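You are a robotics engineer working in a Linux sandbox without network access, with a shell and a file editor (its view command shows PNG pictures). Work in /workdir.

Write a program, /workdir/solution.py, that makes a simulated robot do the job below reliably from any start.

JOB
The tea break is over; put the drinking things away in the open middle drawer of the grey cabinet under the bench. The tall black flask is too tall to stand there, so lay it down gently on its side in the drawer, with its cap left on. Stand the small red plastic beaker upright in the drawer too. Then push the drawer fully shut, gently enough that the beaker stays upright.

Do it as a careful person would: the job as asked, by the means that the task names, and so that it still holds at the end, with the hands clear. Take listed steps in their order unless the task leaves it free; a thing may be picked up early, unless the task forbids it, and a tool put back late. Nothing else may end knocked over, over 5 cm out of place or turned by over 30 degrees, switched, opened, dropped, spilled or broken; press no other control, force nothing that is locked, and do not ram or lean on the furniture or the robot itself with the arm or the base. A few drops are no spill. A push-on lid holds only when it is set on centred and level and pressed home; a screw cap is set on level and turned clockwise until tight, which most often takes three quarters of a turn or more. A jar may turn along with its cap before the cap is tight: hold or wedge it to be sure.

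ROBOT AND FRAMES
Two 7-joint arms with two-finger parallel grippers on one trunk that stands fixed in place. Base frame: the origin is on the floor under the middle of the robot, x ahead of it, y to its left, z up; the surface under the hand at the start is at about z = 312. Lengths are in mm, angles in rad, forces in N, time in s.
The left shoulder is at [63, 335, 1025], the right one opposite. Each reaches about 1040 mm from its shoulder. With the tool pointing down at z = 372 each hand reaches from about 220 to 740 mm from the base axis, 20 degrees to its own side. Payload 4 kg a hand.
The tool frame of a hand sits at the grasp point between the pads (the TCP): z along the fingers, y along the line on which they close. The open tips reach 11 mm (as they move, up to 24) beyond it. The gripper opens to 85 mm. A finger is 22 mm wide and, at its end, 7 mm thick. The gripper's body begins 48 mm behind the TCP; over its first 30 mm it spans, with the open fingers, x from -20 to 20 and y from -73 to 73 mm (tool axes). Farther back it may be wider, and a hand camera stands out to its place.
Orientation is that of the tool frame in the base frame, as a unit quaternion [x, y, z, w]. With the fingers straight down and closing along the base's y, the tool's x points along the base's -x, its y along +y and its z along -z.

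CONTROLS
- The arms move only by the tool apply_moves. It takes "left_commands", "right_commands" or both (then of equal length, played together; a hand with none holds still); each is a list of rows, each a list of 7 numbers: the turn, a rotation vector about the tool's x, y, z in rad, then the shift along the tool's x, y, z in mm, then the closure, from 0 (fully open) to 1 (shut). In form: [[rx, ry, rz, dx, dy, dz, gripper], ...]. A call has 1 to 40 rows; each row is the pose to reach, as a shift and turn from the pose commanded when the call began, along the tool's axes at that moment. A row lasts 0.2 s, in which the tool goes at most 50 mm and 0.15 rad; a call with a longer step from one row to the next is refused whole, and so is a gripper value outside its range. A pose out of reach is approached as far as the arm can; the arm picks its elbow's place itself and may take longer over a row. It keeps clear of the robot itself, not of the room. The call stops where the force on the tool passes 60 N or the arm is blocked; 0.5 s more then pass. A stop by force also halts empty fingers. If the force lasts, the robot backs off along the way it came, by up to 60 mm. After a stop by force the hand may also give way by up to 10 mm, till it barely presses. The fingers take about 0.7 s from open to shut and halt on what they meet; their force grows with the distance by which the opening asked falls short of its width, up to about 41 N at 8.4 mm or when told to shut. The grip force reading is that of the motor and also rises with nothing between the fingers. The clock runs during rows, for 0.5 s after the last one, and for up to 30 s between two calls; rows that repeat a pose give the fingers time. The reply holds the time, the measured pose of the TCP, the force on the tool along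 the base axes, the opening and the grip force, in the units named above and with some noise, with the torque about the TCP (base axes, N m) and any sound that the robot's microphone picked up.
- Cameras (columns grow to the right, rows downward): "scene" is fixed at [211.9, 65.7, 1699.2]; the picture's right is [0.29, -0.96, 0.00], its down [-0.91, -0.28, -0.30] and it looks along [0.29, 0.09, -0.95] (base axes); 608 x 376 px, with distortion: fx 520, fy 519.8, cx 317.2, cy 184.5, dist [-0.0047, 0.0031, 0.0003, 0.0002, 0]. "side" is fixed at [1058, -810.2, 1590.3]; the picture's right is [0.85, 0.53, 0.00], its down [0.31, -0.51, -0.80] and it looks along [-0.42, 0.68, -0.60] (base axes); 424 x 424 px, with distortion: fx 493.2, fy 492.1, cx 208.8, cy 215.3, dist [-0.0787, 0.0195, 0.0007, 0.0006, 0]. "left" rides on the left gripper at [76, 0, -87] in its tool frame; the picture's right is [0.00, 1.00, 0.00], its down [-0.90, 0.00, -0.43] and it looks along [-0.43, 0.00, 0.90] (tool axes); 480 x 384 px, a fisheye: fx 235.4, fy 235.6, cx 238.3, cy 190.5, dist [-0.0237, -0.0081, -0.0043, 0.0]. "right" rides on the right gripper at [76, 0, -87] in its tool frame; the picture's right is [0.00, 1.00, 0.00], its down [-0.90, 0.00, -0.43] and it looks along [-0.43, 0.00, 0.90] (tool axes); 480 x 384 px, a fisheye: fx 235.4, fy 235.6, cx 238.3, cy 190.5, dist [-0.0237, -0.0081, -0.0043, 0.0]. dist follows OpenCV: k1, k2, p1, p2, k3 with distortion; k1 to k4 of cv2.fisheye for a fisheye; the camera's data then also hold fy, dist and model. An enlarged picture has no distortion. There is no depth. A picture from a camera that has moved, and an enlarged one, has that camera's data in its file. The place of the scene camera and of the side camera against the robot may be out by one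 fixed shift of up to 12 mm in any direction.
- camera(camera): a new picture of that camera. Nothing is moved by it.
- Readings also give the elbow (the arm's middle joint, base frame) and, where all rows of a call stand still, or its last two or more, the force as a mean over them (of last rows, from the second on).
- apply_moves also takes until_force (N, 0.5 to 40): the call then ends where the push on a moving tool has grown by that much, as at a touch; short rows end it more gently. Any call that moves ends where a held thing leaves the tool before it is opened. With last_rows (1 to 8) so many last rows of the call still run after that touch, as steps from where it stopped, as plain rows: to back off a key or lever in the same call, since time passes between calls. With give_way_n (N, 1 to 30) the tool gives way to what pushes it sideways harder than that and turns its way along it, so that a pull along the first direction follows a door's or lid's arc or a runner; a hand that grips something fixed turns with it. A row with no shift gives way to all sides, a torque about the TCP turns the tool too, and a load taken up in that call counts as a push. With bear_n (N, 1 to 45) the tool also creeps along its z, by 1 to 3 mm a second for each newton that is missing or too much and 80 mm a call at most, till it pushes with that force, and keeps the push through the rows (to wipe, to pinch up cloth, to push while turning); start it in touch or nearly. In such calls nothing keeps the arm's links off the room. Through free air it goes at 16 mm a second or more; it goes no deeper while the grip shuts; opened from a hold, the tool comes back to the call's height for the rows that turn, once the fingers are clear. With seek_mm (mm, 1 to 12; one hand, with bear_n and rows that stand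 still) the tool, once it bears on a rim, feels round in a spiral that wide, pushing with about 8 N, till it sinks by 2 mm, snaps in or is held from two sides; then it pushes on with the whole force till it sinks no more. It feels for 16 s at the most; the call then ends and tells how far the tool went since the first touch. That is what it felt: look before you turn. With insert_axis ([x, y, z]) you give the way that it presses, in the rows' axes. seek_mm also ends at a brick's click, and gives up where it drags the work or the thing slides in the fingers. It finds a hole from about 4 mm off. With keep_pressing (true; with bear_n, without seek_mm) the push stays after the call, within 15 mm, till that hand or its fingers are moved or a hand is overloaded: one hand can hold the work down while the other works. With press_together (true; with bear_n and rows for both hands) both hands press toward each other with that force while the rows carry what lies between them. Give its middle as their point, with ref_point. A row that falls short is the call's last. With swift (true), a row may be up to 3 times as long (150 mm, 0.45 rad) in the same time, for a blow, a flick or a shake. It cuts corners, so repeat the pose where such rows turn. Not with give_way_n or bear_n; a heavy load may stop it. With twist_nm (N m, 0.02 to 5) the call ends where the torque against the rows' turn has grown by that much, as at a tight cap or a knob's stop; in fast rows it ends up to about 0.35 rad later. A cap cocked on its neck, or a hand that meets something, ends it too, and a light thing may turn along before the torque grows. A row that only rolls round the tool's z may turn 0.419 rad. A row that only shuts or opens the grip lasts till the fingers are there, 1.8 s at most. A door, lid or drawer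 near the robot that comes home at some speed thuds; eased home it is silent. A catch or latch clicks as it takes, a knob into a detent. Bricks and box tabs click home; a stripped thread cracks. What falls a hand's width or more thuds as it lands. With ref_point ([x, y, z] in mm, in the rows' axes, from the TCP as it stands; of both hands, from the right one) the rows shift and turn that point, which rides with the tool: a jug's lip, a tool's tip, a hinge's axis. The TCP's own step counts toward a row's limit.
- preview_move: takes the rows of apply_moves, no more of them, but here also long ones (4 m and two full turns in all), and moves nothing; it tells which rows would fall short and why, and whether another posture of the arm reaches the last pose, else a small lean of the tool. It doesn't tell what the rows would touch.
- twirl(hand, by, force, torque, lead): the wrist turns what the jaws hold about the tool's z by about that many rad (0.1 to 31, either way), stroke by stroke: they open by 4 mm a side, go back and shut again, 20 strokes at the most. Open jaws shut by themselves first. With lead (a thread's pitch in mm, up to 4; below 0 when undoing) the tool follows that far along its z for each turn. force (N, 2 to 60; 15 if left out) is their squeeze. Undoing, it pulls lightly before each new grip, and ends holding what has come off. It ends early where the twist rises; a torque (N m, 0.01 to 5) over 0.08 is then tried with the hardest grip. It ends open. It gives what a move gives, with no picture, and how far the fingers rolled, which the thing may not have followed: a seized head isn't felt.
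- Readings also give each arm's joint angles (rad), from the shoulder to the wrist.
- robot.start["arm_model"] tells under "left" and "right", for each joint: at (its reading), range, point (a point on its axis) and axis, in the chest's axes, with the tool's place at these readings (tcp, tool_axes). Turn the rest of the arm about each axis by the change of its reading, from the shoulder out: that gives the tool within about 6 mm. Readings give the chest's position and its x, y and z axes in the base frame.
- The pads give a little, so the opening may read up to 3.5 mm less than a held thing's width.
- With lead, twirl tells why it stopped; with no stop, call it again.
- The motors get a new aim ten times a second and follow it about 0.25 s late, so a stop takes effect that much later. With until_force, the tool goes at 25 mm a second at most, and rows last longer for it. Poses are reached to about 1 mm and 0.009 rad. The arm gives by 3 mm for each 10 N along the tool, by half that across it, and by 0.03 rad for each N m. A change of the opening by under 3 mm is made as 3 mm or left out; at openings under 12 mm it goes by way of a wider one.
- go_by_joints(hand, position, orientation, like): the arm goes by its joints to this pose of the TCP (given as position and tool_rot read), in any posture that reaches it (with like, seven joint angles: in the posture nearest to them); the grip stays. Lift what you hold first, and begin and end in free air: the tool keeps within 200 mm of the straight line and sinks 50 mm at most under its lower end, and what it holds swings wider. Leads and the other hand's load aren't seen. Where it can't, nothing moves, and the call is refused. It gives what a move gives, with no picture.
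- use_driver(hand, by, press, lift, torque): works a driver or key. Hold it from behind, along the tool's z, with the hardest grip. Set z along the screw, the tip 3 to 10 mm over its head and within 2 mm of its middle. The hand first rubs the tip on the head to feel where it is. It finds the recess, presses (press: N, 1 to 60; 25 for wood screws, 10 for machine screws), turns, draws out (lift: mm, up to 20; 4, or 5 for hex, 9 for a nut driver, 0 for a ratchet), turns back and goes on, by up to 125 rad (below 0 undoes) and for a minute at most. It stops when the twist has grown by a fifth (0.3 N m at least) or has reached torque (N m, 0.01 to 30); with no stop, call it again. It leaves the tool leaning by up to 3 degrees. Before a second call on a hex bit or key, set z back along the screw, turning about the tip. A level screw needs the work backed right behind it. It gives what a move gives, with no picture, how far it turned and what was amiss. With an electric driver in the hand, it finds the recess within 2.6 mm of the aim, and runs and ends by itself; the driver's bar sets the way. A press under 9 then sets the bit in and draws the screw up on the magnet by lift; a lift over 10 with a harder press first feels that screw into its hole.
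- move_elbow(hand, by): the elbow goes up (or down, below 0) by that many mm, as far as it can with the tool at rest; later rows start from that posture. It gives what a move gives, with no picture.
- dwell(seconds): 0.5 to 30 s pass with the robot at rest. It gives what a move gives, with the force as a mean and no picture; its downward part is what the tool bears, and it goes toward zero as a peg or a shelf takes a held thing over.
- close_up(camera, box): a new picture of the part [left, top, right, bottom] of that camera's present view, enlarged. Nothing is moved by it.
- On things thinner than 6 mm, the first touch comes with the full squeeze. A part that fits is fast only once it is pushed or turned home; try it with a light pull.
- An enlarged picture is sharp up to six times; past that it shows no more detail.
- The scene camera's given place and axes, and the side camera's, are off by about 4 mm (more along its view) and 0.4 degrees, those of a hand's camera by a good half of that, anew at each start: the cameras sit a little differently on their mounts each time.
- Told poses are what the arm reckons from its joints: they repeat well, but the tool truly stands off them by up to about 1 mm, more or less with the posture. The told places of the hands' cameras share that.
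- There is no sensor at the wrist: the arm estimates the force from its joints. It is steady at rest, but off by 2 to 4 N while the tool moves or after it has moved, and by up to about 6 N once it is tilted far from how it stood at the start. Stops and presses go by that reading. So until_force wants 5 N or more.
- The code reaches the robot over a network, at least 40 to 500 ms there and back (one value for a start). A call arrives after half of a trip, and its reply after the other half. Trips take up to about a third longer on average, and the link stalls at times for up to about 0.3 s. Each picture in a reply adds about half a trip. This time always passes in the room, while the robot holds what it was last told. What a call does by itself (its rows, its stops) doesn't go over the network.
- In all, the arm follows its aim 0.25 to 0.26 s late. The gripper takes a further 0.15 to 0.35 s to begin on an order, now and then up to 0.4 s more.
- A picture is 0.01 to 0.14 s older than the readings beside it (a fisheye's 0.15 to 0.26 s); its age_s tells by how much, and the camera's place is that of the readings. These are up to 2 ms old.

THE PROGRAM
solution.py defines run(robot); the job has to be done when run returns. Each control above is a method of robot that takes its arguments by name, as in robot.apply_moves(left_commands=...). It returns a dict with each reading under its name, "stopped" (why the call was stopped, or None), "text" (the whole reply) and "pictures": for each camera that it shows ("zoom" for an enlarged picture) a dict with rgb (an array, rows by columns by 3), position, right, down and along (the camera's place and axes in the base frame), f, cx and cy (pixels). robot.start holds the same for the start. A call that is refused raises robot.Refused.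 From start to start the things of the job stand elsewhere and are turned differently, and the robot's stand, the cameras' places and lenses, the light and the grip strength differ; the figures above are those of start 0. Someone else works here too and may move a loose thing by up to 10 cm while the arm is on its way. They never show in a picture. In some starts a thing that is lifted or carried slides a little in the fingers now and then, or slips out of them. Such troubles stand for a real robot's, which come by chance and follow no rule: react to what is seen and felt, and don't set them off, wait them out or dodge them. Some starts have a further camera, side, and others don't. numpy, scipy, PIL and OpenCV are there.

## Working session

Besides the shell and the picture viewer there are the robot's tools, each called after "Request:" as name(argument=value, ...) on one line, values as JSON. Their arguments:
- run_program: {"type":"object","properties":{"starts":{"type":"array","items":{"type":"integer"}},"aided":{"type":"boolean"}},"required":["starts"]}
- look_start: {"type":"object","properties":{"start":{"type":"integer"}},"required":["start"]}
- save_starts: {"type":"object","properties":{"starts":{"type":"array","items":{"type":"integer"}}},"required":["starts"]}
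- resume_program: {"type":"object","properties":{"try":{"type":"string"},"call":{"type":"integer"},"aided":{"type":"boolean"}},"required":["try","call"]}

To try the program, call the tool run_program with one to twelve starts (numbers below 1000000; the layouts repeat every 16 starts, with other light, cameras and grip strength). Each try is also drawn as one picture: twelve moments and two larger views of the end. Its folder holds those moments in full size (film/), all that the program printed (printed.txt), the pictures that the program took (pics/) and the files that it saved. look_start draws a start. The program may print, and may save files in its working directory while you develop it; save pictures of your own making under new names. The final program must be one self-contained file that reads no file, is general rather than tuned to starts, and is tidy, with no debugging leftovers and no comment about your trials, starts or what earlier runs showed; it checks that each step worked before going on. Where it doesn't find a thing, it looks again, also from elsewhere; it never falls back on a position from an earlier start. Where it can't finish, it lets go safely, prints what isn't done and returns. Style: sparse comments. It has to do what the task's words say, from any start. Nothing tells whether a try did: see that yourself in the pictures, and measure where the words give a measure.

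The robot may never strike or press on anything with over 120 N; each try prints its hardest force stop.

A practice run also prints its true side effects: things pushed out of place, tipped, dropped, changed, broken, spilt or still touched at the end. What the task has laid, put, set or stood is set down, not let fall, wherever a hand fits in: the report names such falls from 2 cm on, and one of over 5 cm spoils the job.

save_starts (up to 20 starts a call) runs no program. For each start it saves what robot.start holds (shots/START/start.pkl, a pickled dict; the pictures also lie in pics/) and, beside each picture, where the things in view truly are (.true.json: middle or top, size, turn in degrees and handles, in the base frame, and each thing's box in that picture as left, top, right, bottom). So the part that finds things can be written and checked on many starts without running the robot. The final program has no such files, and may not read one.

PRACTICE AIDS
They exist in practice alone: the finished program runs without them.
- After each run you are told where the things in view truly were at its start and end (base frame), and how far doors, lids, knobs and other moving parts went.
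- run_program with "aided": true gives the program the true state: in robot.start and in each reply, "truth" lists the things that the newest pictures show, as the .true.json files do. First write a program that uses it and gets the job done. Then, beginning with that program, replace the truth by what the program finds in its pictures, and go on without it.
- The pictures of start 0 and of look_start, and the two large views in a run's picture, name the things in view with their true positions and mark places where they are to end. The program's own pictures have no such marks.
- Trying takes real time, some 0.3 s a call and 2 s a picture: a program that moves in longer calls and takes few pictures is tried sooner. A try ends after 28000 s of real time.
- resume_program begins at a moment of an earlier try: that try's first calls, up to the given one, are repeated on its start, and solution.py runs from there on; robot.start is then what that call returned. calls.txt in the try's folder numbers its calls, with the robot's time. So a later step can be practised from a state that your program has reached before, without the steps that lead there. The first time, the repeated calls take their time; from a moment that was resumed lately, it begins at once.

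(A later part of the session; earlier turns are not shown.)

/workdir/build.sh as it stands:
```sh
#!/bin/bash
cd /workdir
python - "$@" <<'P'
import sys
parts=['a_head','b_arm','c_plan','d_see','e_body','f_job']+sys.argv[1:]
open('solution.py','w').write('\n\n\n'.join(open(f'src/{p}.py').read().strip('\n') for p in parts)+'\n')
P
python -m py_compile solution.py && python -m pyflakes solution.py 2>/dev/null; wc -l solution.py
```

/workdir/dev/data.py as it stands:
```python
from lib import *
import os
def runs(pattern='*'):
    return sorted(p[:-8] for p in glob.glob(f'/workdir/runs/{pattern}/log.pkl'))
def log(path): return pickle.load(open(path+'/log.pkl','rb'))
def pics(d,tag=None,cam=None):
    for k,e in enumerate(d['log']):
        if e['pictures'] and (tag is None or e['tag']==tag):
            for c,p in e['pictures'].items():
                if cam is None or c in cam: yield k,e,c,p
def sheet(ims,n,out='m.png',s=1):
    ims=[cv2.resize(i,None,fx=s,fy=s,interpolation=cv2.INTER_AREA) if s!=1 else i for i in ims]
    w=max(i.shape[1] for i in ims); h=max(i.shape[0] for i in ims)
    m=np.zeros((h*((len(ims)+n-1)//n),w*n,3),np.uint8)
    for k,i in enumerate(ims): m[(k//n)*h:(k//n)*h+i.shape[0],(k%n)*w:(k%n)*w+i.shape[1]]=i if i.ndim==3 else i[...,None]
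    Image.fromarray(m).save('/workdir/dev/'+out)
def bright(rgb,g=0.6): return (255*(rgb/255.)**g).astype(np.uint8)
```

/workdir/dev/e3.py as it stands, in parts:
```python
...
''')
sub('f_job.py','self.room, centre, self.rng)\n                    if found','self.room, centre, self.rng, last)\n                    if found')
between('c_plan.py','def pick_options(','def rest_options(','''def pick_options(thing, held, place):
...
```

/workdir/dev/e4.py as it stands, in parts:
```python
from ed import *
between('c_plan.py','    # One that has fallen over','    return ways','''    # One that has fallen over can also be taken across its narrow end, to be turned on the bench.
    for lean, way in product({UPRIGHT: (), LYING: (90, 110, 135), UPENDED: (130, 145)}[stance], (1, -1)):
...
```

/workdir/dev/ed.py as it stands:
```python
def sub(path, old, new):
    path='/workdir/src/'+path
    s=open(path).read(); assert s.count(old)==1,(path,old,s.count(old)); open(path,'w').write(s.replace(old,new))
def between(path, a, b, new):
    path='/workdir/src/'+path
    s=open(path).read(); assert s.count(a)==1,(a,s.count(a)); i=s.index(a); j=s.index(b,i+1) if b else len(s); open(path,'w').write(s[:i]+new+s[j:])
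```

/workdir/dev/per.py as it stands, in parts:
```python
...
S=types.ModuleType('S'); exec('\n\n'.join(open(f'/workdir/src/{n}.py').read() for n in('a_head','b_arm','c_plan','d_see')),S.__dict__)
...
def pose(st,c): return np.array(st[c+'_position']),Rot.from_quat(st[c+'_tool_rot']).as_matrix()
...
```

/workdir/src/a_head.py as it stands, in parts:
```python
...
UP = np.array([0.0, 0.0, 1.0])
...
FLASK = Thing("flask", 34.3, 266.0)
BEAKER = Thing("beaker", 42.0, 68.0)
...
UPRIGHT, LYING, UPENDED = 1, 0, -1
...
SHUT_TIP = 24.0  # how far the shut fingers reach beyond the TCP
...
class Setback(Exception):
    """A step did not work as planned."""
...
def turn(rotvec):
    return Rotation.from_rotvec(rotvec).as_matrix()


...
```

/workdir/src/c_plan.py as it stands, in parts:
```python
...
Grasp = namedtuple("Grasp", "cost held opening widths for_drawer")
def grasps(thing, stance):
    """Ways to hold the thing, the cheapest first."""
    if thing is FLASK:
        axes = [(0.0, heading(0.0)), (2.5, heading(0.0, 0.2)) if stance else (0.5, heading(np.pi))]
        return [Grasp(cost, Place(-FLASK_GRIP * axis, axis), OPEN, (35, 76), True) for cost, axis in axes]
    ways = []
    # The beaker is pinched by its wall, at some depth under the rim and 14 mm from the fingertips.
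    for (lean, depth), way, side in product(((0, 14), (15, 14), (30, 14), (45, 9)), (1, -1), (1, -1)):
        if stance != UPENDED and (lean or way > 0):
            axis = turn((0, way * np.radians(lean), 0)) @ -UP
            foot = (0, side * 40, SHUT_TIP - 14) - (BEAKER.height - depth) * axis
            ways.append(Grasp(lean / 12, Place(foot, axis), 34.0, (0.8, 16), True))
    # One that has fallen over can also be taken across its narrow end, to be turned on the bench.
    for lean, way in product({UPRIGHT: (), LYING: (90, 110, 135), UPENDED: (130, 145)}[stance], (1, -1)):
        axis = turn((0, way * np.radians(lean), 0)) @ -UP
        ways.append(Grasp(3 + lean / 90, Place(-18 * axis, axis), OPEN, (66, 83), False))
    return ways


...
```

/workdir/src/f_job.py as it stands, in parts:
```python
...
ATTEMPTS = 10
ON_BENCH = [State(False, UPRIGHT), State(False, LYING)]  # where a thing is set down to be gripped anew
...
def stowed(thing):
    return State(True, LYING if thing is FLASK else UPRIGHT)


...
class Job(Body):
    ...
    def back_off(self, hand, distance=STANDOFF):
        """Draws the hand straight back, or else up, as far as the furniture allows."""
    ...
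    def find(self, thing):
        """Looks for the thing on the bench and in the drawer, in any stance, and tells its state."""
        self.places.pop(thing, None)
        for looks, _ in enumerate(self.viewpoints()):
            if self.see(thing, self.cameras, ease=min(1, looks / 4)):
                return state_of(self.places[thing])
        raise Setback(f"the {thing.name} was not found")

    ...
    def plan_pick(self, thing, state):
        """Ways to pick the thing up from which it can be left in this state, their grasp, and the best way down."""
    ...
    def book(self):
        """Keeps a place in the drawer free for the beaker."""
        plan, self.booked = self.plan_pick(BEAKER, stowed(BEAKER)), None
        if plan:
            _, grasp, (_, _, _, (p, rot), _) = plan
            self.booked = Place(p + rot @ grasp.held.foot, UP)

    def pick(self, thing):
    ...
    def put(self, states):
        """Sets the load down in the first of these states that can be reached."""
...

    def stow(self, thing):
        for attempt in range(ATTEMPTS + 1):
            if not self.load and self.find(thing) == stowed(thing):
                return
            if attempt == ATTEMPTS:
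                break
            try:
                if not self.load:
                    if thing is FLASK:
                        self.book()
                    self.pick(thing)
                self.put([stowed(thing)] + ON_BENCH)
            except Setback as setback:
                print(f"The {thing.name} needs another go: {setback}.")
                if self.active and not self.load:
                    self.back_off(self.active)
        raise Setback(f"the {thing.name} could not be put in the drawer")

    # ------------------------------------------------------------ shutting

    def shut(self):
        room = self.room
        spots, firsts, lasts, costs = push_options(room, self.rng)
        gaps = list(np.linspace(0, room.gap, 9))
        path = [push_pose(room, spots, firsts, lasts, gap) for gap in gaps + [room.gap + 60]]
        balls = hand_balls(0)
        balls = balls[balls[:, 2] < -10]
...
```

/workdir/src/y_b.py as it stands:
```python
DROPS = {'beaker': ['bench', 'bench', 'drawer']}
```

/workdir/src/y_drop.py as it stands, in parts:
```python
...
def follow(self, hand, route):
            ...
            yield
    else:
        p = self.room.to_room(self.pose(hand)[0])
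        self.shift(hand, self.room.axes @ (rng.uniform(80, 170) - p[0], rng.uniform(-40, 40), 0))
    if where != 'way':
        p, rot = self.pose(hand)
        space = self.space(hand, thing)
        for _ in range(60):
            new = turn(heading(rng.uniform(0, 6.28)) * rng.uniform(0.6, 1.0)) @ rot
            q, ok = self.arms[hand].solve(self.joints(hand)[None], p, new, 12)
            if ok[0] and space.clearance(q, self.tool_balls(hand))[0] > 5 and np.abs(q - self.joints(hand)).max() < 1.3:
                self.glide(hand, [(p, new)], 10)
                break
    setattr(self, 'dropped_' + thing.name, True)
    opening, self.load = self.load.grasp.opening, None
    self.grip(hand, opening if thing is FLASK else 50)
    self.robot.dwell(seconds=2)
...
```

```bash
cd /workdir/dev; export OMP_NUM_THREADS=1 OPENBLAS_NUM_THREADS=1; python t_cover.py f 0 0 16 > o1.txt & python t_cover.py f 1 1 10 > o2.txt; wait;  pr -m -t -w 140 o1.txt o2.txt | expand; cd ..; echo "DROPS = {'beaker': ['bench', 'way', 'drawer']}" > src/y_b.py; sed -i 's/rng.uniform(0.6, 1.0)/rng.uniform(0.8, 1.3)/; s/< 1.3:/< 1.6:/' src/y_drop.py; ./build.sh z_log y_b y_drop
```

```text
64 [ 49. 330.] 112 NONE 2s                                            64 [-284.  108.] 112 NONE 1s
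65 [102. 179.] 9 (1, 0) left grasp 0.0 cost 1.9 0s                    65 [-208.   12.] 9 NONE 1s
66 [111.  21.] 145 (1, 0) left grasp 0.5 cost 4.3 1s                  66 [-231.   69.] 109 NONE 1s
67 [145. 265.] 220 (1, 0) left grasp 0.0 cost 1.7 1s                  67 [-210.  -71.] 94 NONE 1s
68 [126. 145.] 22 (1, 0) left grasp 0.0 cost 1.6 0s                   68 [-187.  115.] 346 NONE 1s
69 [139.  69.] 302 NONE 2s                                            69 [-246.  -81.] 348 NONE 1s
70 [114.  74.] 2 NONE 2s                                              70 [-147.   66.] 220 NONE 1s
71 [187.  77.] 77 (1, 0) left grasp 0.0 cost 5.6 1s                   71 [-174.  -10.] 22 NONE 1s
72 [ 25. 226.] 330 (1, 0) right grasp 0.0 cost 5.3 2s                 72 [-156.  -58.] 302 NONE 1s
73 [152.  63.] 276 (1, 0) left grasp 0.0 cost 3.3 1s                  73 [-110.  -84.] 294 NONE 1s
75 [95. 90.] 248 (1, 0) right grasp 0.0 cost 3.0 1s                   
79 [21. 70.] 151 NONE 2s                                              
64 [135. 339.] 278 (1, 0) left grasp 0.0 cost 1.8 1s                  
65 [120.  -1.] 175 (1, 0) left grasp 0.0 cost 1.9 0s                  
66 [121. 268.] 106 (1, 0) left grasp 0.0 cost 1.7 0s                  
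67 [ 50. 337.] 144 (1, 0) left grasp 0.0 cost 2.3 1s                  
1485 solution.py
```

Request:
run_program(starts=[74,80,81,82,83,84,85,86], aided=true)

```text
start 74: the program ran to its end; ended at 362 s after 190 calls; force stops 0; side effects: none; picture: runs/019_start74/film.png
truly, at the start (base frame, mm): black flask middle [499.0, 252.0, 911.0], turned -12.0 degrees; middle grey cabinet drawer inside top [639.0, -97.0, 312.0], turned -45.0 degrees; red beaker middle [664.0, 379.0, 814.0], turned 92.0 degrees; middle grey cabinet drawer middle [593.0, -142.0, 348.0], slid to 400.0 (shut 0.0, open 455.0); flask cap middle [499.0, 252.0, 1035.0], turned -12.0 degrees; ribbed case lid middle [656.0, 600.0, 844.0], turned 63.0 degrees
truly, at the end (base frame, mm): black flask middle [913.0, 97.0, 346.0], turned -45.0 degrees; red beaker middle [834.0, 215.0, 346.0], turned -8.0 degrees; middle grey cabinet drawer middle [876.0, 141.0, 348.0], slid to -0.0 (shut 0.0, open 455.0); top grey cabinet drawer middle [879.0, 144.0, 503.0], slid to 0.0 (shut 0.0, open 455.0); ribbed case lid middle [555.0, 652.0, 869.0], turned 45.0 degrees; card case middle [555.0, 652.0, 866.0], turned 45.0 degrees; ribbed case lid middle [553.0, 654.0, 844.0], turned 49.0 degrees; ribbed case lid middle [506.0, 743.0, 844.0], turned 37.0 degrees
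truly, parts that move: middle grey cabinet drawer slides from 0 (shut) to 455 (open) mm: 400 at the start, 0 to 400 on the way, -0 at the end; top grey cabinet drawer slides from 0 (shut) to 455 (open) mm: 0 at the start, 0 to 0 on the way, 0 at the end; bottom grey cabinet drawer slides from 0 (shut) to 455 (open) mm: 0 at the start, 0 to 0 on the way, 0 at the end
DROP beaker bench [ 30. 314. 822.] tilt 88 yaw 63.0
The beaker needs another go: rig drop.
The flask and the beaker are in the drawer, and the drawer is shut.

start 80: the program ran to its end; ended at 311 s after 164 calls; force stops 0; side effects: red beaker was dropped, not set down; picture: runs/019_start80/film.png
truly, at the start (base frame, mm): black flask middle [491.0, 274.0, 911.0], turned -171.0 degrees; middle grey cabinet drawer inside top [568.0, -26.0, 312.0], turned -45.0 degrees; red beaker middle [668.0, 242.0, 814.0], turned 37.0 degrees; middle grey cabinet drawer middle [522.0, -72.0, 348.0], slid to 400.0 (shut 0.0, open 455.0); flask cap middle [491.0, 274.0, 1035.0], turned -171.0 degrees
truly, at the end (base frame, mm): black flask middle [843.0, 162.0, 346.0], turned 135.0 degrees; red beaker middle [811.0, 290.0, 346.0], turned -85.0 degrees; middle grey cabinet drawer middle [805.0, 211.0, 348.0], slid to -0.0 (shut 0.0, open 455.0); top grey cabinet drawer middle [808.0, 214.0, 503.0], slid to 0.0 (shut 0.0, open 455.0); ribbed case lid middle [484.0, 723.0, 869.0], turned 45.0 degrees; card case middle [484.0, 723.0, 866.0], turned 45.0 degrees; ribbed case lid middle [483.0, 725.0, 844.0], turned 49.0 degrees; card case middle [483.0, 725.0, 841.0], turned 49.0 degrees; ribbed case lid middle [486.0, 726.0, 819.0], turned 45.0 degrees
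truly, parts that move: middle grey cabinet drawer slides from 0 (shut) to 455 (open) mm: 400 at the start, 0 to 400 on the way, -0 at the end; top grey cabinet drawer slides from 0 (shut) to 455 (open) mm: 0 at the start, 0 to 0 on the way, 0 at the end; bottom grey cabinet drawer slides from 0 (shut) to 455 (open) mm: 0 at the start, 0 to 0 on the way, 0 at the end
The beaker needs another go: it is not where it was.
DROP beaker drawer [-142.   50.  346.] tilt 0 yaw -130.0
The beaker needs another go: rig drop.
The flask and the beaker are in the drawer, and the drawer is shut.

start 81: the program ran to its end; ended at 301 s after 143 calls; force stops 0; side effects: red beaker was dropped, not set down; picture: runs/019_start81/film.png
truly, at the start (base frame, mm): black flask middle [605.0, 165.0, 911.0], turned 78.0 degrees; middle grey cabinet drawer inside top [568.0, -26.0, 312.0], turned -45.0 degrees; red beaker middle [726.0, 313.0, 814.0], turned -155.0 degrees; middle grey cabinet drawer middle [522.0, -72.0, 348.0], slid to 400.0 (shut 0.0, open 455.0); flask cap middle [605.0, 165.0, 1035.0], turned 78.0 degrees; ribbed case lid middle [796.0, 436.0, 806.0], turned 54.0 degrees; ribbed case lid middle [710.0, 539.0, 791.0], turned -48.0 degrees
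truly, at the end (base frame, mm): black flask middle [844.0, 157.0, 346.0], turned -45.0 degrees; red beaker middle [759.0, 316.0, 346.0], turned 105.0 degrees; middle grey cabinet drawer middle [805.0, 211.0, 348.0], slid to -0.0 (shut 0.0, open 455.0); top grey cabinet drawer middle [808.0, 214.0, 503.0], slid to 0.0 (shut 0.0, open 455.0); ribbed case lid middle [484.0, 723.0, 869.0], turned 45.0 degrees; card case middle [484.0, 723.0, 866.0], turned 45.0 degrees; ribbed case lid middle [483.0, 725.0, 844.0], turned 49.0 degrees; card case middle [483.0, 725.0, 841.0], turned 49.0 degrees; ribbed case lid middle [486.0, 726.0, 819.0], turned 45.0 degrees
truly, parts that move: middle grey cabinet drawer slides from 0 (shut) to 455 (open) mm: 400 at the start, 0 to 400 on the way, -0 at the end; top grey cabinet drawer slides from 0 (shut) to 455 (open) mm: 0 at the start, 0 to 0 on the way, 0 at the end; bottom grey cabinet drawer slides from 0 (shut) to 455 (open) mm: 0 at the start, 0 to 0 on the way, 0 at the end
DROP beaker drawer [-159.  107.  346.] tilt 0 yaw 60.0
The beaker needs another go: rig drop.
The flask and the beaker are in the drawer, and the drawer is shut.

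start 82: the program ran to its end; ended at 450 s after 247 calls; force stops 0; side effects: none; picture: runs/019_start82/film.png
truly, at the start (base frame, mm): black flask middle [529.0, 307.0, 911.0], turned -123.0 degrees; middle grey cabinet drawer inside top [603.0, -61.0, 312.0], turned -45.0 degrees; red beaker middle [801.0, 210.0, 814.0], turned -89.0 degrees; middle grey cabinet drawer middle [558.0, -107.0, 348.0], slid to 400.0 (shut 0.0, open 455.0); flask cap middle [529.0, 307.0, 1035.0], turned -123.0 degrees
truly, at the end (base frame, mm): black flask middle [877.0, 120.0, 346.0], turned 135.0 degrees; red beaker middle [844.0, 290.0, 346.0], turned -34.0 degrees; middle grey cabinet drawer middle [840.0, 176.0, 348.0], slid to -0.0 (shut 0.0, open 455.0); top grey cabinet drawer middle [843.0, 179.0, 503.0], slid to 0.0 (shut 0.0, open 455.0); ribbed case lid middle [519.0, 688.0, 869.0], turned 45.0 degrees; card case middle [519.0, 688.0, 866.0], turned 45.0 degrees; ribbed case lid middle [518.0, 690.0, 844.0], turned 49.0 degrees; card case middle [518.0, 690.0, 841.0], turned 49.0 degrees; ribbed case lid middle [470.0, 778.0, 844.0], turned 37.0 degrees
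truly, parts that move: middle grey cabinet drawer slides from 0 (shut) to 455 (open) mm: 400 at the start, 0 to 400 on the way, -0 at the end; top grey cabinet drawer slides from 0 (shut) to 455 (open) mm: 0 at the start, 0 to 0 on the way, 0 at the end; bottom grey cabinet drawer slides from 0 (shut) to 455 (open) mm: 0 at the start, 0 to 0 on the way, 0 at the end
DROP beaker bench [153. -56. 814.] tilt 0 yaw -76.0
The beaker needs another go: rig drop.
  143 put/travel 247.9 stopped in row 9 (left hand): the held thing left the tool; the commanded pose is now the measured one None
The beaker needs another go: it slipped out of the fingers.
  174 put/travel 295.0 stopped in row 14 (left hand): the held thing left the tool; the commanded pose is now the measured one None
The beaker needs another go: it slipped out of the fingers.
The flask and the beaker are in the drawer, and the drawer is shut.

start 83: the program ran to its end; ended at 387 s after 201 calls; force stops 0; side effects: none; picture: runs/019_start83/film.png
truly, at the start (base frame, mm): black flask middle [707.0, 235.0, 911.0], turned 13.0 degrees; middle grey cabinet drawer inside top [639.0, -26.0, 312.0], turned -45.0 degrees; red beaker middle [643.0, 401.0, 814.0], turned 145.0 degrees; middle grey cabinet drawer middle [593.0, -72.0, 348.0], slid to 400.0 (shut 0.0, open 455.0); flask cap middle [707.0, 235.0, 1035.0], turned 13.0 degrees
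truly, at the end (base frame, mm): black flask middle [929.0, 153.0, 346.0], turned -45.0 degrees; red beaker middle [878.0, 326.0, 346.0], turned 163.0 degrees; middle grey cabinet drawer middle [876.0, 211.0, 348.0], slid to -0.0 (shut 0.0, open 455.0); top grey cabinet drawer middle [879.0, 214.0, 503.0], slid to 0.0 (shut 0.0, open 455.0)
truly, parts that move: middle grey cabinet drawer slides from 0 (shut) to 455 (open) mm: 400 at the start, 0 to 400 on the way, -0 at the end; top grey cabinet drawer slides from 0 (shut) to 455 (open) mm: 0 at the start, 0 to 0 on the way, 0 at the end; bottom grey cabinet drawer slides from 0 (shut) to 455 (open) mm: 0 at the start, 0 to 0 on the way, 0 at the end
The beaker needs another go: it is not where it was.
DROP beaker way [180. 393. 822.] tilt 88 yaw -209.0
The beaker needs another go: rig drop.
The flask and the beaker are in the drawer, and the drawer is shut.

start 84: the program ran to its end; ended at 436 s after 220 calls; force stops 0; side effects: none; picture: runs/019_start84/film.png
truly, at the start (base frame, mm): black flask middle [544.0, 248.0, 911.0], turned 6.0 degrees; middle grey cabinet drawer inside top [603.0, -61.0, 312.0], turned -45.0 degrees; red beaker middle [681.0, 213.0, 814.0], turned -132.0 degrees; middle grey cabinet drawer middle [558.0, -107.0, 348.0], slid to 400.0 (shut 0.0, open 455.0); flask cap middle [544.0, 248.0, 1035.0], turned 6.0 degrees
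truly, at the end (base frame, mm): black flask middle [880.0, 127.0, 346.0], turned -46.0 degrees; red beaker middle [756.0, 211.0, 346.0], turned 40.0 degrees; middle grey cabinet drawer middle [840.0, 176.0, 348.0], slid to -0.0 (shut 0.0, open 455.0); top grey cabinet drawer middle [843.0, 179.0, 503.0], slid to 0.0 (shut 0.0, open 455.0); ribbed case lid middle [519.0, 688.0, 869.0], turned 45.0 degrees; card case middle [519.0, 688.0, 866.0], turned 45.0 degrees; ribbed case lid middle [518.0, 690.0, 844.0], turned 49.0 degrees; card case middle [518.0, 690.0, 841.0], turned 49.0 degrees; ribbed case lid middle [470.0, 778.0, 844.0], turned 37.0 degrees
truly, parts that move: middle grey cabinet drawer slides from 0 (shut) to 455 (open) mm: 400 at the start, 0 to 400 on the way, -0 at the end; top grey cabinet drawer slides from 0 (shut) to 455 (open) mm: 0 at the start, 0 to 0 on the way, 0 at the end; bottom grey cabinet drawer slides from 0 (shut) to 455 (open) mm: 0 at the start, 0 to 0 on the way, 0 at the end
The flask needs another go: it slid in the fingers.
DROP beaker bench [228. 156. 814.] tilt 0 yaw 109.0
The beaker needs another go: rig drop.
The flask and the beaker are in the drawer, and the drawer is shut.

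start 85: the program ran to its end; ended at 292 s after 152 calls; force stops 0; side effects: red beaker was dropped, not set down; picture: runs/019_start85/film.png
truly, at the start (base frame, mm): black flask middle [633.0, 324.0, 911.0], turned 157.0 degrees; middle grey cabinet drawer inside top [674.0, -61.0, 312.0], turned -45.0 degrees; red beaker middle [682.0, 141.0, 814.0], turned 135.0 degrees; middle grey cabinet drawer middle [628.0, -107.0, 348.0], slid to 400.0 (shut 0.0, open 455.0); ribbed case lid middle [404.0, 806.0, 791.0], turned -39.0 degrees; ribbed case lid middle [590.0, 688.0, 869.0], turned 45.0 degrees; card case middle [590.0, 688.0, 866.0], turned 45.0 degrees; ribbed case lid middle [541.0, 778.0, 844.0], turned 37.0 degrees; ribbed case lid middle [588.0, 690.0, 844.0], turned 49.0 degrees; card case middle [541.0, 778.0, 841.0], turned 37.0 degrees; card case middle [588.0, 690.0, 841.0], turned 49.0 degrees; ribbed case lid middle [544.0, 778.0, 819.0], turned 39.0 degrees; ribbed case lid middle [592.0, 691.0, 819.0], turned 45.0 degrees; card case middle [544.0, 778.0, 816.0], turned 39.0 degrees; card case middle [592.0, 691.0, 816.0], turned 45.0 degrees; ribbed case lid middle [545.0, 780.0, 794.0], turned 38.0 degrees
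truly, at the end (base frame, mm): black flask middle [954.0, 123.0, 346.0], turned 135.0 degrees; red beaker middle [802.0, 201.0, 346.0], turned 77.0 degrees; middle grey cabinet drawer middle [911.0, 176.0, 348.0], slid to -0.0 (shut 0.0, open 455.0); top grey cabinet drawer middle [914.0, 179.0, 503.0], slid to 0.0 (shut 0.0, open 455.0); ribbed case lid middle [590.0, 688.0, 869.0], turned 45.0 degrees
truly, parts that move: middle grey cabinet drawer slides from 0 (shut) to 455 (open) mm: 400 at the start, 0 to 400 on the way, -0 at the end; top grey cabinet drawer slides from 0 (shut) to 455 (open) mm: 0 at the start, 0 to 0 on the way, 0 at the end; bottom grey cabinet drawer slides from 0 (shut) to 455 (open) mm: 0 at the start, 0 to 0 on the way, 0 at the end
  123 put/travel/grip 218.1 None thud
DROP beaker drawer [-259.   94.  346.] tilt 0 yaw 32.0
The beaker needs another go: rig drop.
The flask and the beaker are in the drawer, and the drawer is shut.

start 86: the program ran to its end; ended at 328 s after 181 calls; force stops 0; side effects: red beaker was dropped, not set down; picture: runs/019_start86/film.png
truly, at the start (base frame, mm): black flask middle [455.0, 372.0, 911.0], turned -143.0 degrees; middle grey cabinet drawer inside top [639.0, -26.0, 312.0], turned -45.0 degrees; red beaker middle [693.0, 314.0, 814.0], turned 121.0 degrees; middle grey cabinet drawer middle [593.0, -71.0, 348.0], slid to 400.0 (shut 0.0, open 455.0); flask cap middle [455.0, 372.0, 1035.0], turned -143.0 degrees
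truly, at the end (base frame, mm): black flask middle [920.0, 162.0, 346.0], turned 135.0 degrees; red beaker middle [803.0, 280.0, 346.0], turned 14.0 degrees; middle grey cabinet drawer middle [876.0, 212.0, 348.0], slid to -0.0 (shut 0.0, open 455.0); top grey cabinet drawer middle [879.0, 214.0, 503.0], slid to 0.0 (shut 0.0, open 455.0)
truly, parts that move: middle grey cabinet drawer slides from 0 (shut) to 455 (open) mm: 400 at the start, 0 to 400 on the way, -0 at the end; top grey cabinet drawer slides from 0 (shut) to 455 (open) mm: 0 at the start, 0 to 0 on the way, 0 at the end; bottom grey cabinet drawer slides from 0 (shut) to 455 (open) mm: 0 at the start, 0 to 0 on the way, 0 at the end
The flask needs another go: it is not where it was.
The beaker needs another go: it is not where it was.
DROP beaker drawer [-205.  101.  346.] tilt 0 yaw -31.0
The beaker needs another go: rig drop.
The flask and the beaker are in the drawer, and the drawer is shut.
```

```bash
cd /workdir/dev; cat > t_slip.py <<'P'
from per import *
for r in runs('01[01789]*'):
    d=log(r); out=[]; base=None
    for k,e in enumerate(d['log']):
        st=e['state']
        for h in S.HANDS:
            w=st[h+'_width']
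            if 0.8<w<16 and 'shut' not in e['tag'] and 'red beaker' in e['truth']:
                p,R=pose(st,h); t=e['truth']['red beaker']; o=(np.array(t['centre'])-p)@R
                s=f"{o[0]:.0f},{abs(o[1]):.0f},{o[2]:.0f} w{w:.1f}"
                if not out or out[-1]!=s: out.append(s)
        if st.get('stopped') and 'left the tool' in st['stopped'] and e['name']!='camera' and e['name']!='close_up': out.append('SLIP')
    print(r[-11:],' | '.join(out))
P
python t_slip.py
```

```text
010_start32 -1,39,31 w5.1 | -0,39,31 w5.1 | -0,39,32 w5.1 | -0,39,31 w5.1 | -1,39,31 w5.1 | -0,40,31 w5.1 | -2,39,31 w5.1 | -2,39,30 w5.1
010_start33 5,40,30 w6.0 | 4,40,29 w6.0 | 3,40,30 w5.6 | 2,39,31 w4.8 | 0,39,31 w4.1 | 0,39,34 w4.1 | -0,39,34 w4.1 | 0,39,34 w4.1 | 1,39,34 w4.1
011_start34 6,39,30 w5.9 | 5,40,30 w5.9 | 5,40,31 w5.9 | 6,39,31 w5.9 | 6,40,30 w5.9 | 6,39,31 w5.9 | 5,39,31 w5.9 | 5,39,30 w5.9 | 4,39,31 w5.9 | 5,39,31 w5.9 | 5,39,30 w5.9
011_start35 0,40,31 w4.3 | 0,40,32 w4.0 | 0,40,33 w4.0 | -1,40,32 w4.0 | -0,40,32 w4.0 | -1,40,33 w4.0 | -0,39,33 w4.0 | -1,40,34 w4.0 | -0,40,34 w4.0 | -0,40,35 w4.0 | 0,41,35 w4.0
011_start36 1,40,30 w4.8 | 0,39,30 w4.8 | 0,39,31 w4.8 | -0,40,30 w4.8 | 0,40,30 w4.8 | 0,39,31 w4.8 | 0,39,32 w4.1 | -0,40,33 w4.1 | 0,39,32 w4.1 | -0,39,32 w4.1 | -1,39,32 w4.1
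011_start37 -1,39,31 w4.8 | -0,39,32 w4.8 | -1,39,31 w4.8 | -2,39,32 w4.8 | -1,39,31 w4.8 | -1,39,32 w4.8 | -0,39,32 w4.8 | -0,39,35 w4.0 | -0,38,34 w4.0
011_start38 -0,40,31 w4.8 | -1,39,30 w4.8 | -1,39,31 w4.8 | -0,39,31 w4.8 | -0,40,31 w4.8 | -0,40,30 w4.4 | 1,40,30 w4.4 | 0,39,31 w4.8 | 0,40,31 w4.8 | -0,40,30 w4.4
011_start39 5,40,30 w6.0 | 6,39,30 w6.0 | 6,39,31 w6.0 | 6,39,30 w5.6 | 6,40,30 w5.6 | 5,40,30 w5.6 | 2,40,30 w4.4 | 1,40,31 w4.4 | 1,39,31 w4.4 | 2,39,31 w4.4 | 2,39,30 w4.4
011_start40 -5,40,30 w6.0 | -5,39,30 w6.0 | -5,40,30 w6.0 | -4,40,30 w6.0 | -4,40,31 w6.0 | -5,40,30 w6.0 | -5,39,30 w6.0
011_start41 -0,40,31 w5.7 | -0,39,32 w5.7 | -0,39,33 w5.7 | SLIP
011_start42 1,40,31 w5.2 | -0,39,31 w5.2 | 0,40,31 w5.2 | 0,40,32 w5.2 | 1,39,32 w4.8 | 0,40,31 w4.8 | -0,39,34 w4.4 | -0,39,35 w4.4 | -0,39,34 w4.4 | 0,39,34 w4.4 | 0,39,38 w4.0 | -0,39,39 w4.0 | -0,39,38 w4.0 | 0,39,38 w4.0 | 1,40,38 w4.0
011_start43 -4,39,29 w5.6 | -4,39,30 w5.6 | -3,39,30 w4.8 | -2,39,30 w4.8 | -2,39,31 w4.8 | -1,39,31 w4.8 | -2,39,31 w4.8 | -2,39,30 w4.8 | -2,39,31 w4.8 | -2,38,31 w4.8
011_start44 -0,38,31 w3.8 | -0,39,31 w3.8 | -1,39,31 w3.8 | 0,39,30 w3.8 | 1,39,31 w3.8 | 0,39,31 w3.8 | -0,39,31 w3.8 | 1,38,31 w3.8 | 0,38,31 w3.8 | 0,39,31 w3.8
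011_start45 -1,39,30 w4.8 | -1,39,31 w4.8 | -1,39,31 w4.3 | 0,39,31 w4.3 | -0,39,32 w4.3 | -0,39,31 w4.3 | -0,40,31 w4.3 | -0,39,31 w4.3
017_start64 -0,38,31 w4.4 | -1,38,31 w4.4 | -1,38,32 w4.4 | -1,39,31 w4.4 | -1,38,32 w4.4 | -0,39,31 w4.4 | -1,38,31 w4.4 | -1,39,31 w4.4
017_start65 -1,39,31 w5.7 | -1,39,32 w5.7 | -0,40,32 w5.7 | -0,39,32 w5.7 | -0,40,31 w5.7 | -0,40,32 w5.7 | -0,40,31 w5.7 | -1,40,32 w5.7 | -1,41,32 w5.7 | -1,40,32 w5.7 | -1,41,31 w5.7
017_start66 -5,39,30 w6.0 | -6,39,29 w6.0 | -5,38,29 w6.0 | SLIP | -5,39,30 w6.0 | -5,39,31 w6.0 | -6,39,31 w6.0 | -4,39,31 w5.5 | -5,39,31 w5.5 | -3,39,30 w5.5 | -4,40,31 w5.5 | -4,39,31 w5.5 | -3,40,31 w5.5 | -3,40,32 w5.5 | -3,39,31 w5.5 | -3,40,31 w5.5
017_start67 -0,39,30 w5.1 | -1,39,31 w5.1 | SLIP | 9,38,29 w6.8 | 10,38,28 w6.8 | 9,38,29 w6.8 | 9,38,28 w6.8 | 10,38,28 w6.8 | 9,39,28 w6.8 | 9,38,28 w6.8 | 9,39,28 w6.8 | 8,38,28 w6.8 | 10,38,28 w6.8 | 9,39,28 w6.8 | 9,38,28 w6.8 | 9,39,28 w6.8
017_start68 -1,40,32 w4.8 | -1,39,32 w4.8 | -1,40,32 w4.8 | -1,39,32 w4.8 | -0,39,32 w4.8 | -1,39,32 w4.8
017_start69 -0,39,32 w4.4 | -1,39,32 w4.4 | -1,39,33 w4.4 | -1,39,37 w3.9 | 0,39,42 w3.9 | -0,39,42 w3.9 | 0,40,42 w3.9 | -1,40,41 w3.9 | 0,39,41 w3.9 | -0,39,42 w3.9 | -1,40,41 w3.9 | -0,39,41 w3.9 | -1,40,41 w3.9
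017_start70 -0,39,30 w5.2 | 1,39,32 w5.2 | 0,39,32 w5.2 | 0,38,31 w5.2 | 1,39,31 w5.2 | 0,39,32 w5.2 | 0,39,31 w5.2 | -1,39,31 w5.2 | -0,39,31 w5.2
017_start71 -0,40,32 w5.3 | -1,39,32 w5.3 | -0,40,32 w5.3 | -0,39,31 w5.3 | -1,39,31 w5.3 | -1,39,32 w5.3 | -0,39,32 w4.8 | -0,38,32 w4.8 | -1,39,32 w4.8 | -0,39,32 w4.8 | -1,39,32 w4.8
017_start72 -12,37,28 w6.7 | -12,38,28 w6.7 | -13,38,28 w6.7 | -12,38,27 w6.7 | -11,38,30 w6.4 | -9,38,32 w6.1 | -9,39,32 w6.1 | -8,39,31 w6.1 | -9,39,32 w6.1 | -8,39,31 w6.1
017_start73 -0,39,30 w5.1 | -0,39,31 w5.1 | -1,39,30 w5.1 | -0,39,31 w5.1 | -1,39,30 w5.1 | 0,39,31 w5.1 | -1,39,31 w5.1 | 0,39,31 w5.1 | -0,39,31 w5.1
018_start74 1,39,32 w5.2 | 1,40,32 w5.2 | 1,39,32 w5.2 | 1,40,31 w5.2 | 1,39,32 w5.2
018_start75 -4,39,30 w5.3 | -5,39,30 w5.3 | -5,38,30 w5.3 | 12,39,27 w7.1 | 11,38,27 w7.1 | 12,39,26 w7.1 | 12,39,27 w7.1 | 12,39,26 w7.1 | 12,38,26 w7.1 | 12,39,28 w7.1 | 12,39,27 w7.1 | 12,38,27 w7.1 | 12,39,27 w7.1 | 11,38,26 w7.1 | 11,38,27 w7.1 | 12,38,27 w7.1 | 12,38,26 w7.1 | 11,39,27 w7.1
018_start76 -1,39,32 w5.3 | -0,40,32 w5.3 | -1,39,31 w5.3 | -0,39,32 w5.3 | 0,39,32 w4.4 | 0,39,31 w4.4 | 1,39,31 w4.4 | 0,39,31 w4.4 | 1,39,31 w4.4 | 0,39,32 w4.4 | 0,40,31 w4.4 | -0,39,31 w4.4 | 0,39,31 w4.4 | 1,39,31 w4.4 | 0,39,32 w4.4 | 0,40,31 w4.4 | 0,39,32 w4.4 | 1,39,31 w4.4
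018_start77 -1,39,30 w4.4 | -0,39,31 w4.4 | -0,39,30 w4.4 | -0,39,31 w4.0 | -0,39,38 w4.0 | -5,40,29 w6.1 | -5,40,30 w6.1 | -5,40,29 w6.1 | SLIP | 5,39,30 w5.5 | 5,39,29 w5.5 | 5,39,31 w5.5 | 6,39,30 w5.5 | 5,39,31 w5.5 | 6,38,30 w5.5 | 6,39,30 w5.5 | 5,39,30 w5.5 | 5,38,30 w5.5 | 5,40,31 w5.5 | 5,39,30 w5.5 | 5,38,30 w5.5 | 5,38,29 w5.5 | 5,39,30 w5.5 | 5,39,31 w5.5 | 5,39,30 w5.5
018_start78 1,39,31 w4.8 | 0,38,32 w4.8 | 1,39,32 w4.8 | 1,39,33 w4.8 | 0,39,33 w4.8 | 1,39,26 w4.8 | 0,39,26 w4.8 | 1,40,26 w4.8 | 0,39,26 w4.8 | 1,39,26 w4.8 | 1,40,26 w4.8 | 1,39,26 w4.8 | 1,40,26 w4.8 | 1,39,26 w4.8 | 0,40,26 w4.8
018_start79 0,39,31 w4.1 | -1,39,31 w4.1 | 0,39,31 w4.1 | 1,39,31 w4.1 | -0,39,36 w4.1 | 1,39,32 w5.3 | 0,40,34 w4.8 | -0,39,35 w4.1 | -0,39,34 w4.1 | 0,40,37 w4.1 | -0,39,36 w4.1 | 0,40,36 w4.1 | 0,39,37 w4.1 | 1,39,37 w4.1 | 0,39,37 w4.1 | 0,39,36 w4.1 | 1,39,36 w4.1 | -0,39,36 w4.1 | 0,39,37 w4.1
019_start74 -0,39,31 w5.2 | -0,39,32 w5.2 | -0,39,31 w5.2 | -0,39,32 w5.2 | 3,39,23 w5.5 | 3,40,23 w5.5 | 2,39,24 w5.5 | 3,39,24 w5.5 | 2,39,24 w5.5 | 2,39,23 w5.5 | 3,39,23 w5.5 | 2,39,23 w5.5 | 2,39,24 w5.5 | 3,39,22 w5.5 | 2,39,23 w5.5 | 3,40,23 w5.5 | 3,40,24 w5.5 | 2,40,23 w5.5
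019_start80 -1,40,32 w4.8 | -1,39,31 w4.8 | -1,39,32 w4.8 | -1,40,32 w4.8 | -1,40,31 w4.8 | 1,39,33 w3.8 | 0,39,33 w3.8 | 1,39,33 w3.8 | 0,39,33 w3.8 | 0,39,38 w3.8
019_start81 -0,40,31 w5.6 | -0,40,32 w5.2 | 0,39,33 w5.2 | 1,39,33 w5.2 | 1,39,32 w5.2 | 0,40,32 w5.2 | 1,39,32 w5.2 | 0,39,33 w5.2 | 1,39,32 w5.2
019_start82 -5,39,30 w6.0 | -4,39,30 w6.0 | -5,39,30 w6.0 | -11,38,27 w7.5 | SLIP | 18,38,26 w8.1 | 17,38,26 w8.1 | 18,37,25 w8.1 | SLIP | 5,40,30 w6.0 | 5,39,29 w6.0 | 5,39,30 w6.0 | 6,39,29 w6.0 | 6,39,30 w6.0 | 5,39,30 w6.0 | 6,40,30 w6.0 | 2,39,30 w5.2 | 3,40,30 w5.2 | 3,40,31 w5.2 | 2,40,31 w5.2 | 2,40,30 w5.2 | 3,39,31 w5.2 | 2,39,30 w5.2 | 3,40,30 w5.2 | 2,40,31 w5.2
019_start83 0,38,31 w4.9 | 0,38,32 w4.9 | 2,38,32 w4.9 | 19,38,27 w8.1 | 19,37,26 w8.1 | 19,38,27 w7.5 | 18,38,27 w7.5 | 19,38,27 w7.5 | 18,38,27 w7.5 | 18,39,27 w7.5 | 18,38,28 w7.5 | 18,38,27 w7.5 | 18,38,28 w7.5 | 18,39,27 w7.5 | 19,39,28 w7.5 | 17,39,28 w7.5 | 18,39,28 w7.5 | 17,39,29 w7.5 | 17,39,28 w7.5
019_start84 1,39,31 w4.9 | 1,39,32 w4.9 | 0,39,31 w4.9 | 0,40,31 w5.5 | -0,39,32 w5.5 | -0,39,33 w5.5 | 0,39,31 w5.5 | -0,39,31 w5.5 | 0,38,31 w5.5 | -1,39,31 w5.5 | 0,39,31 w5.5 | -0,39,31 w5.5 | -0,39,32 w5.5 | -1,39,32 w5.5
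019_start85 -2,39,30 w4.8 | -1,40,31 w4.8 | -1,39,31 w4.8 | -0,40,33 w4.5 | -1,39,33 w4.5 | -0,40,32 w4.5
019_start86 0,38,30 w5.2 | 1,38,30 w5.2 | 1,39,30 w5.2 | 1,38,30 w5.2 | -0,38,30 w5.2 | -1,39,30 w5.2 | -1,39,29 w5.2 | -1,39,30 w5.2
```

```bash
cd /workdir/dev; cat > e5.py <<'P'
from ed import *
between('c_plan.py','    # The beaker is pinched by its wall','            ways.append(Grasp(lean / 12','''    # The beaker is pinched by its wall; the middle of the pinch lies depth under the rim and reach from the fingertips.
    for (lean, depth, reach), way, side in product(((0, 24, 22), (15, 22, 21), (30, 18, 19), (45, 12, 16)), (1, -1), (1, -1)):
        if stance != UPENDED and (lean or way > 0):
            axis = turn((0, way * np.radians(lean), 0)) @ -UP
            foot = (0, side * 39.5, SHUT_TIP - reach) - (BEAKER.height - depth) * axis
''')
between('f_job.py','    def stow(self, thing):','    # ------------------------------------------------------------ shutting','''    def stow(self, thing):
        """Brings the thing to its place in the drawer; if it fell there, it is set down anew where it can be reached."""
        set_down = False
        for attempt in range(ATTEMPTS + 1):
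            if not self.load and self.find(thing) == stowed(thing):
                if set_down or attempt == ATTEMPTS or not self.plan_pick(thing, stowed(thing)):
                    return
            if attempt == ATTEMPTS:
                break
            try:
                set_down = False
                if not self.load:
                    if thing is FLASK:
                        self.book()
                    self.pick(thing)
                self.put([stowed(thing)] + ON_BENCH)
                set_down = True
            except Setback as setback:
                print(f"The {thing.name} needs another go: {setback}.")
                if self.active and not self.load:
                    self.back_off(self.active)
        raise Setback(f"the {thing.name} could not be put in the drawer")

''')
P
python e5.py; cd ..; ./build.sh z_log; grep -h -B3 -A1 "pick/track" runs/019_start8[036]/notes.txt | grep "NONE\|err \[ *-\?[0-9][0-9]" | cut -c1-150; cd dev; for r in 80 83 86; do python - <<P
from per import *
d=log(runs('019*$r')[0]); last={}
for k,e in enumerate(d['log']):
    for n in('black flask','red beaker'):
        if n in e['truth']:
            c=np.array(e['truth'][n]['centre'])
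            if n in last and 'pick' in e['tag'] and 'has_slid' not in e['tag'] and np.linalg.norm(c-last[n])>5: print($r,k,e['tag'],n,c-last[n])
            last[n]=c
P
done
```

```text
1446 solution.py
98 pick/check_way/track flask NONE fits [0.29] t 1.4
101 pick/track beaker [0, 1] fits [[1.07, 0.87, 0.92]] t 0.6 err [-29.  -9.   0.] tilt 0/0 BAD
96 pick/check_way/track flask NONE fits [0.29] t 1.3
99 pick/track beaker NONE fits [[0.13, 0.52, 0.63]] t 0.6
111 pick/check_way/track flask NONE fits [0.29] t 1.3
116 pick/check_way/track flask NONE fits [0.27] t 1.1
124 put/track flask NONE fits [0.27] t 1.3
146 pick/check_way/track flask NONE fits [0.3] t 1.1
151 pick/check_way/track flask NONE fits [0.29] t 1.0
159 put/track flask NONE fits [0.31] t 1.0
113 pick/check_way/track flask NONE fits [0.3] t 1.3
80 33 pick black flask [ 0. -1. 49.]
80 98 pick red beaker [20.  6.  0.]
80 99 pick/track red beaker [21.  6.  0.]
80 100 pick/track red beaker [15.  5.  0.]
80 122 pick red beaker [-1.  0. 49.]
83 35 pick black flask [-1.  0. 49.]
83 96 pick red beaker [-18.   3.   0.]
83 97 pick/track red beaker [-41.   6.   0.]
83 98 pick/track red beaker [-28.   5.   0.]
83 120 pick red beaker [ 0.  1. 48.]
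83 155 pick red beaker [-1.  0. 50.]
86 55 pick black flask [ 0.  0. 50.]
86 113 pick red beaker [60. 34.  0.]
86 137 pick red beaker [ 0.  1. 48.]
```

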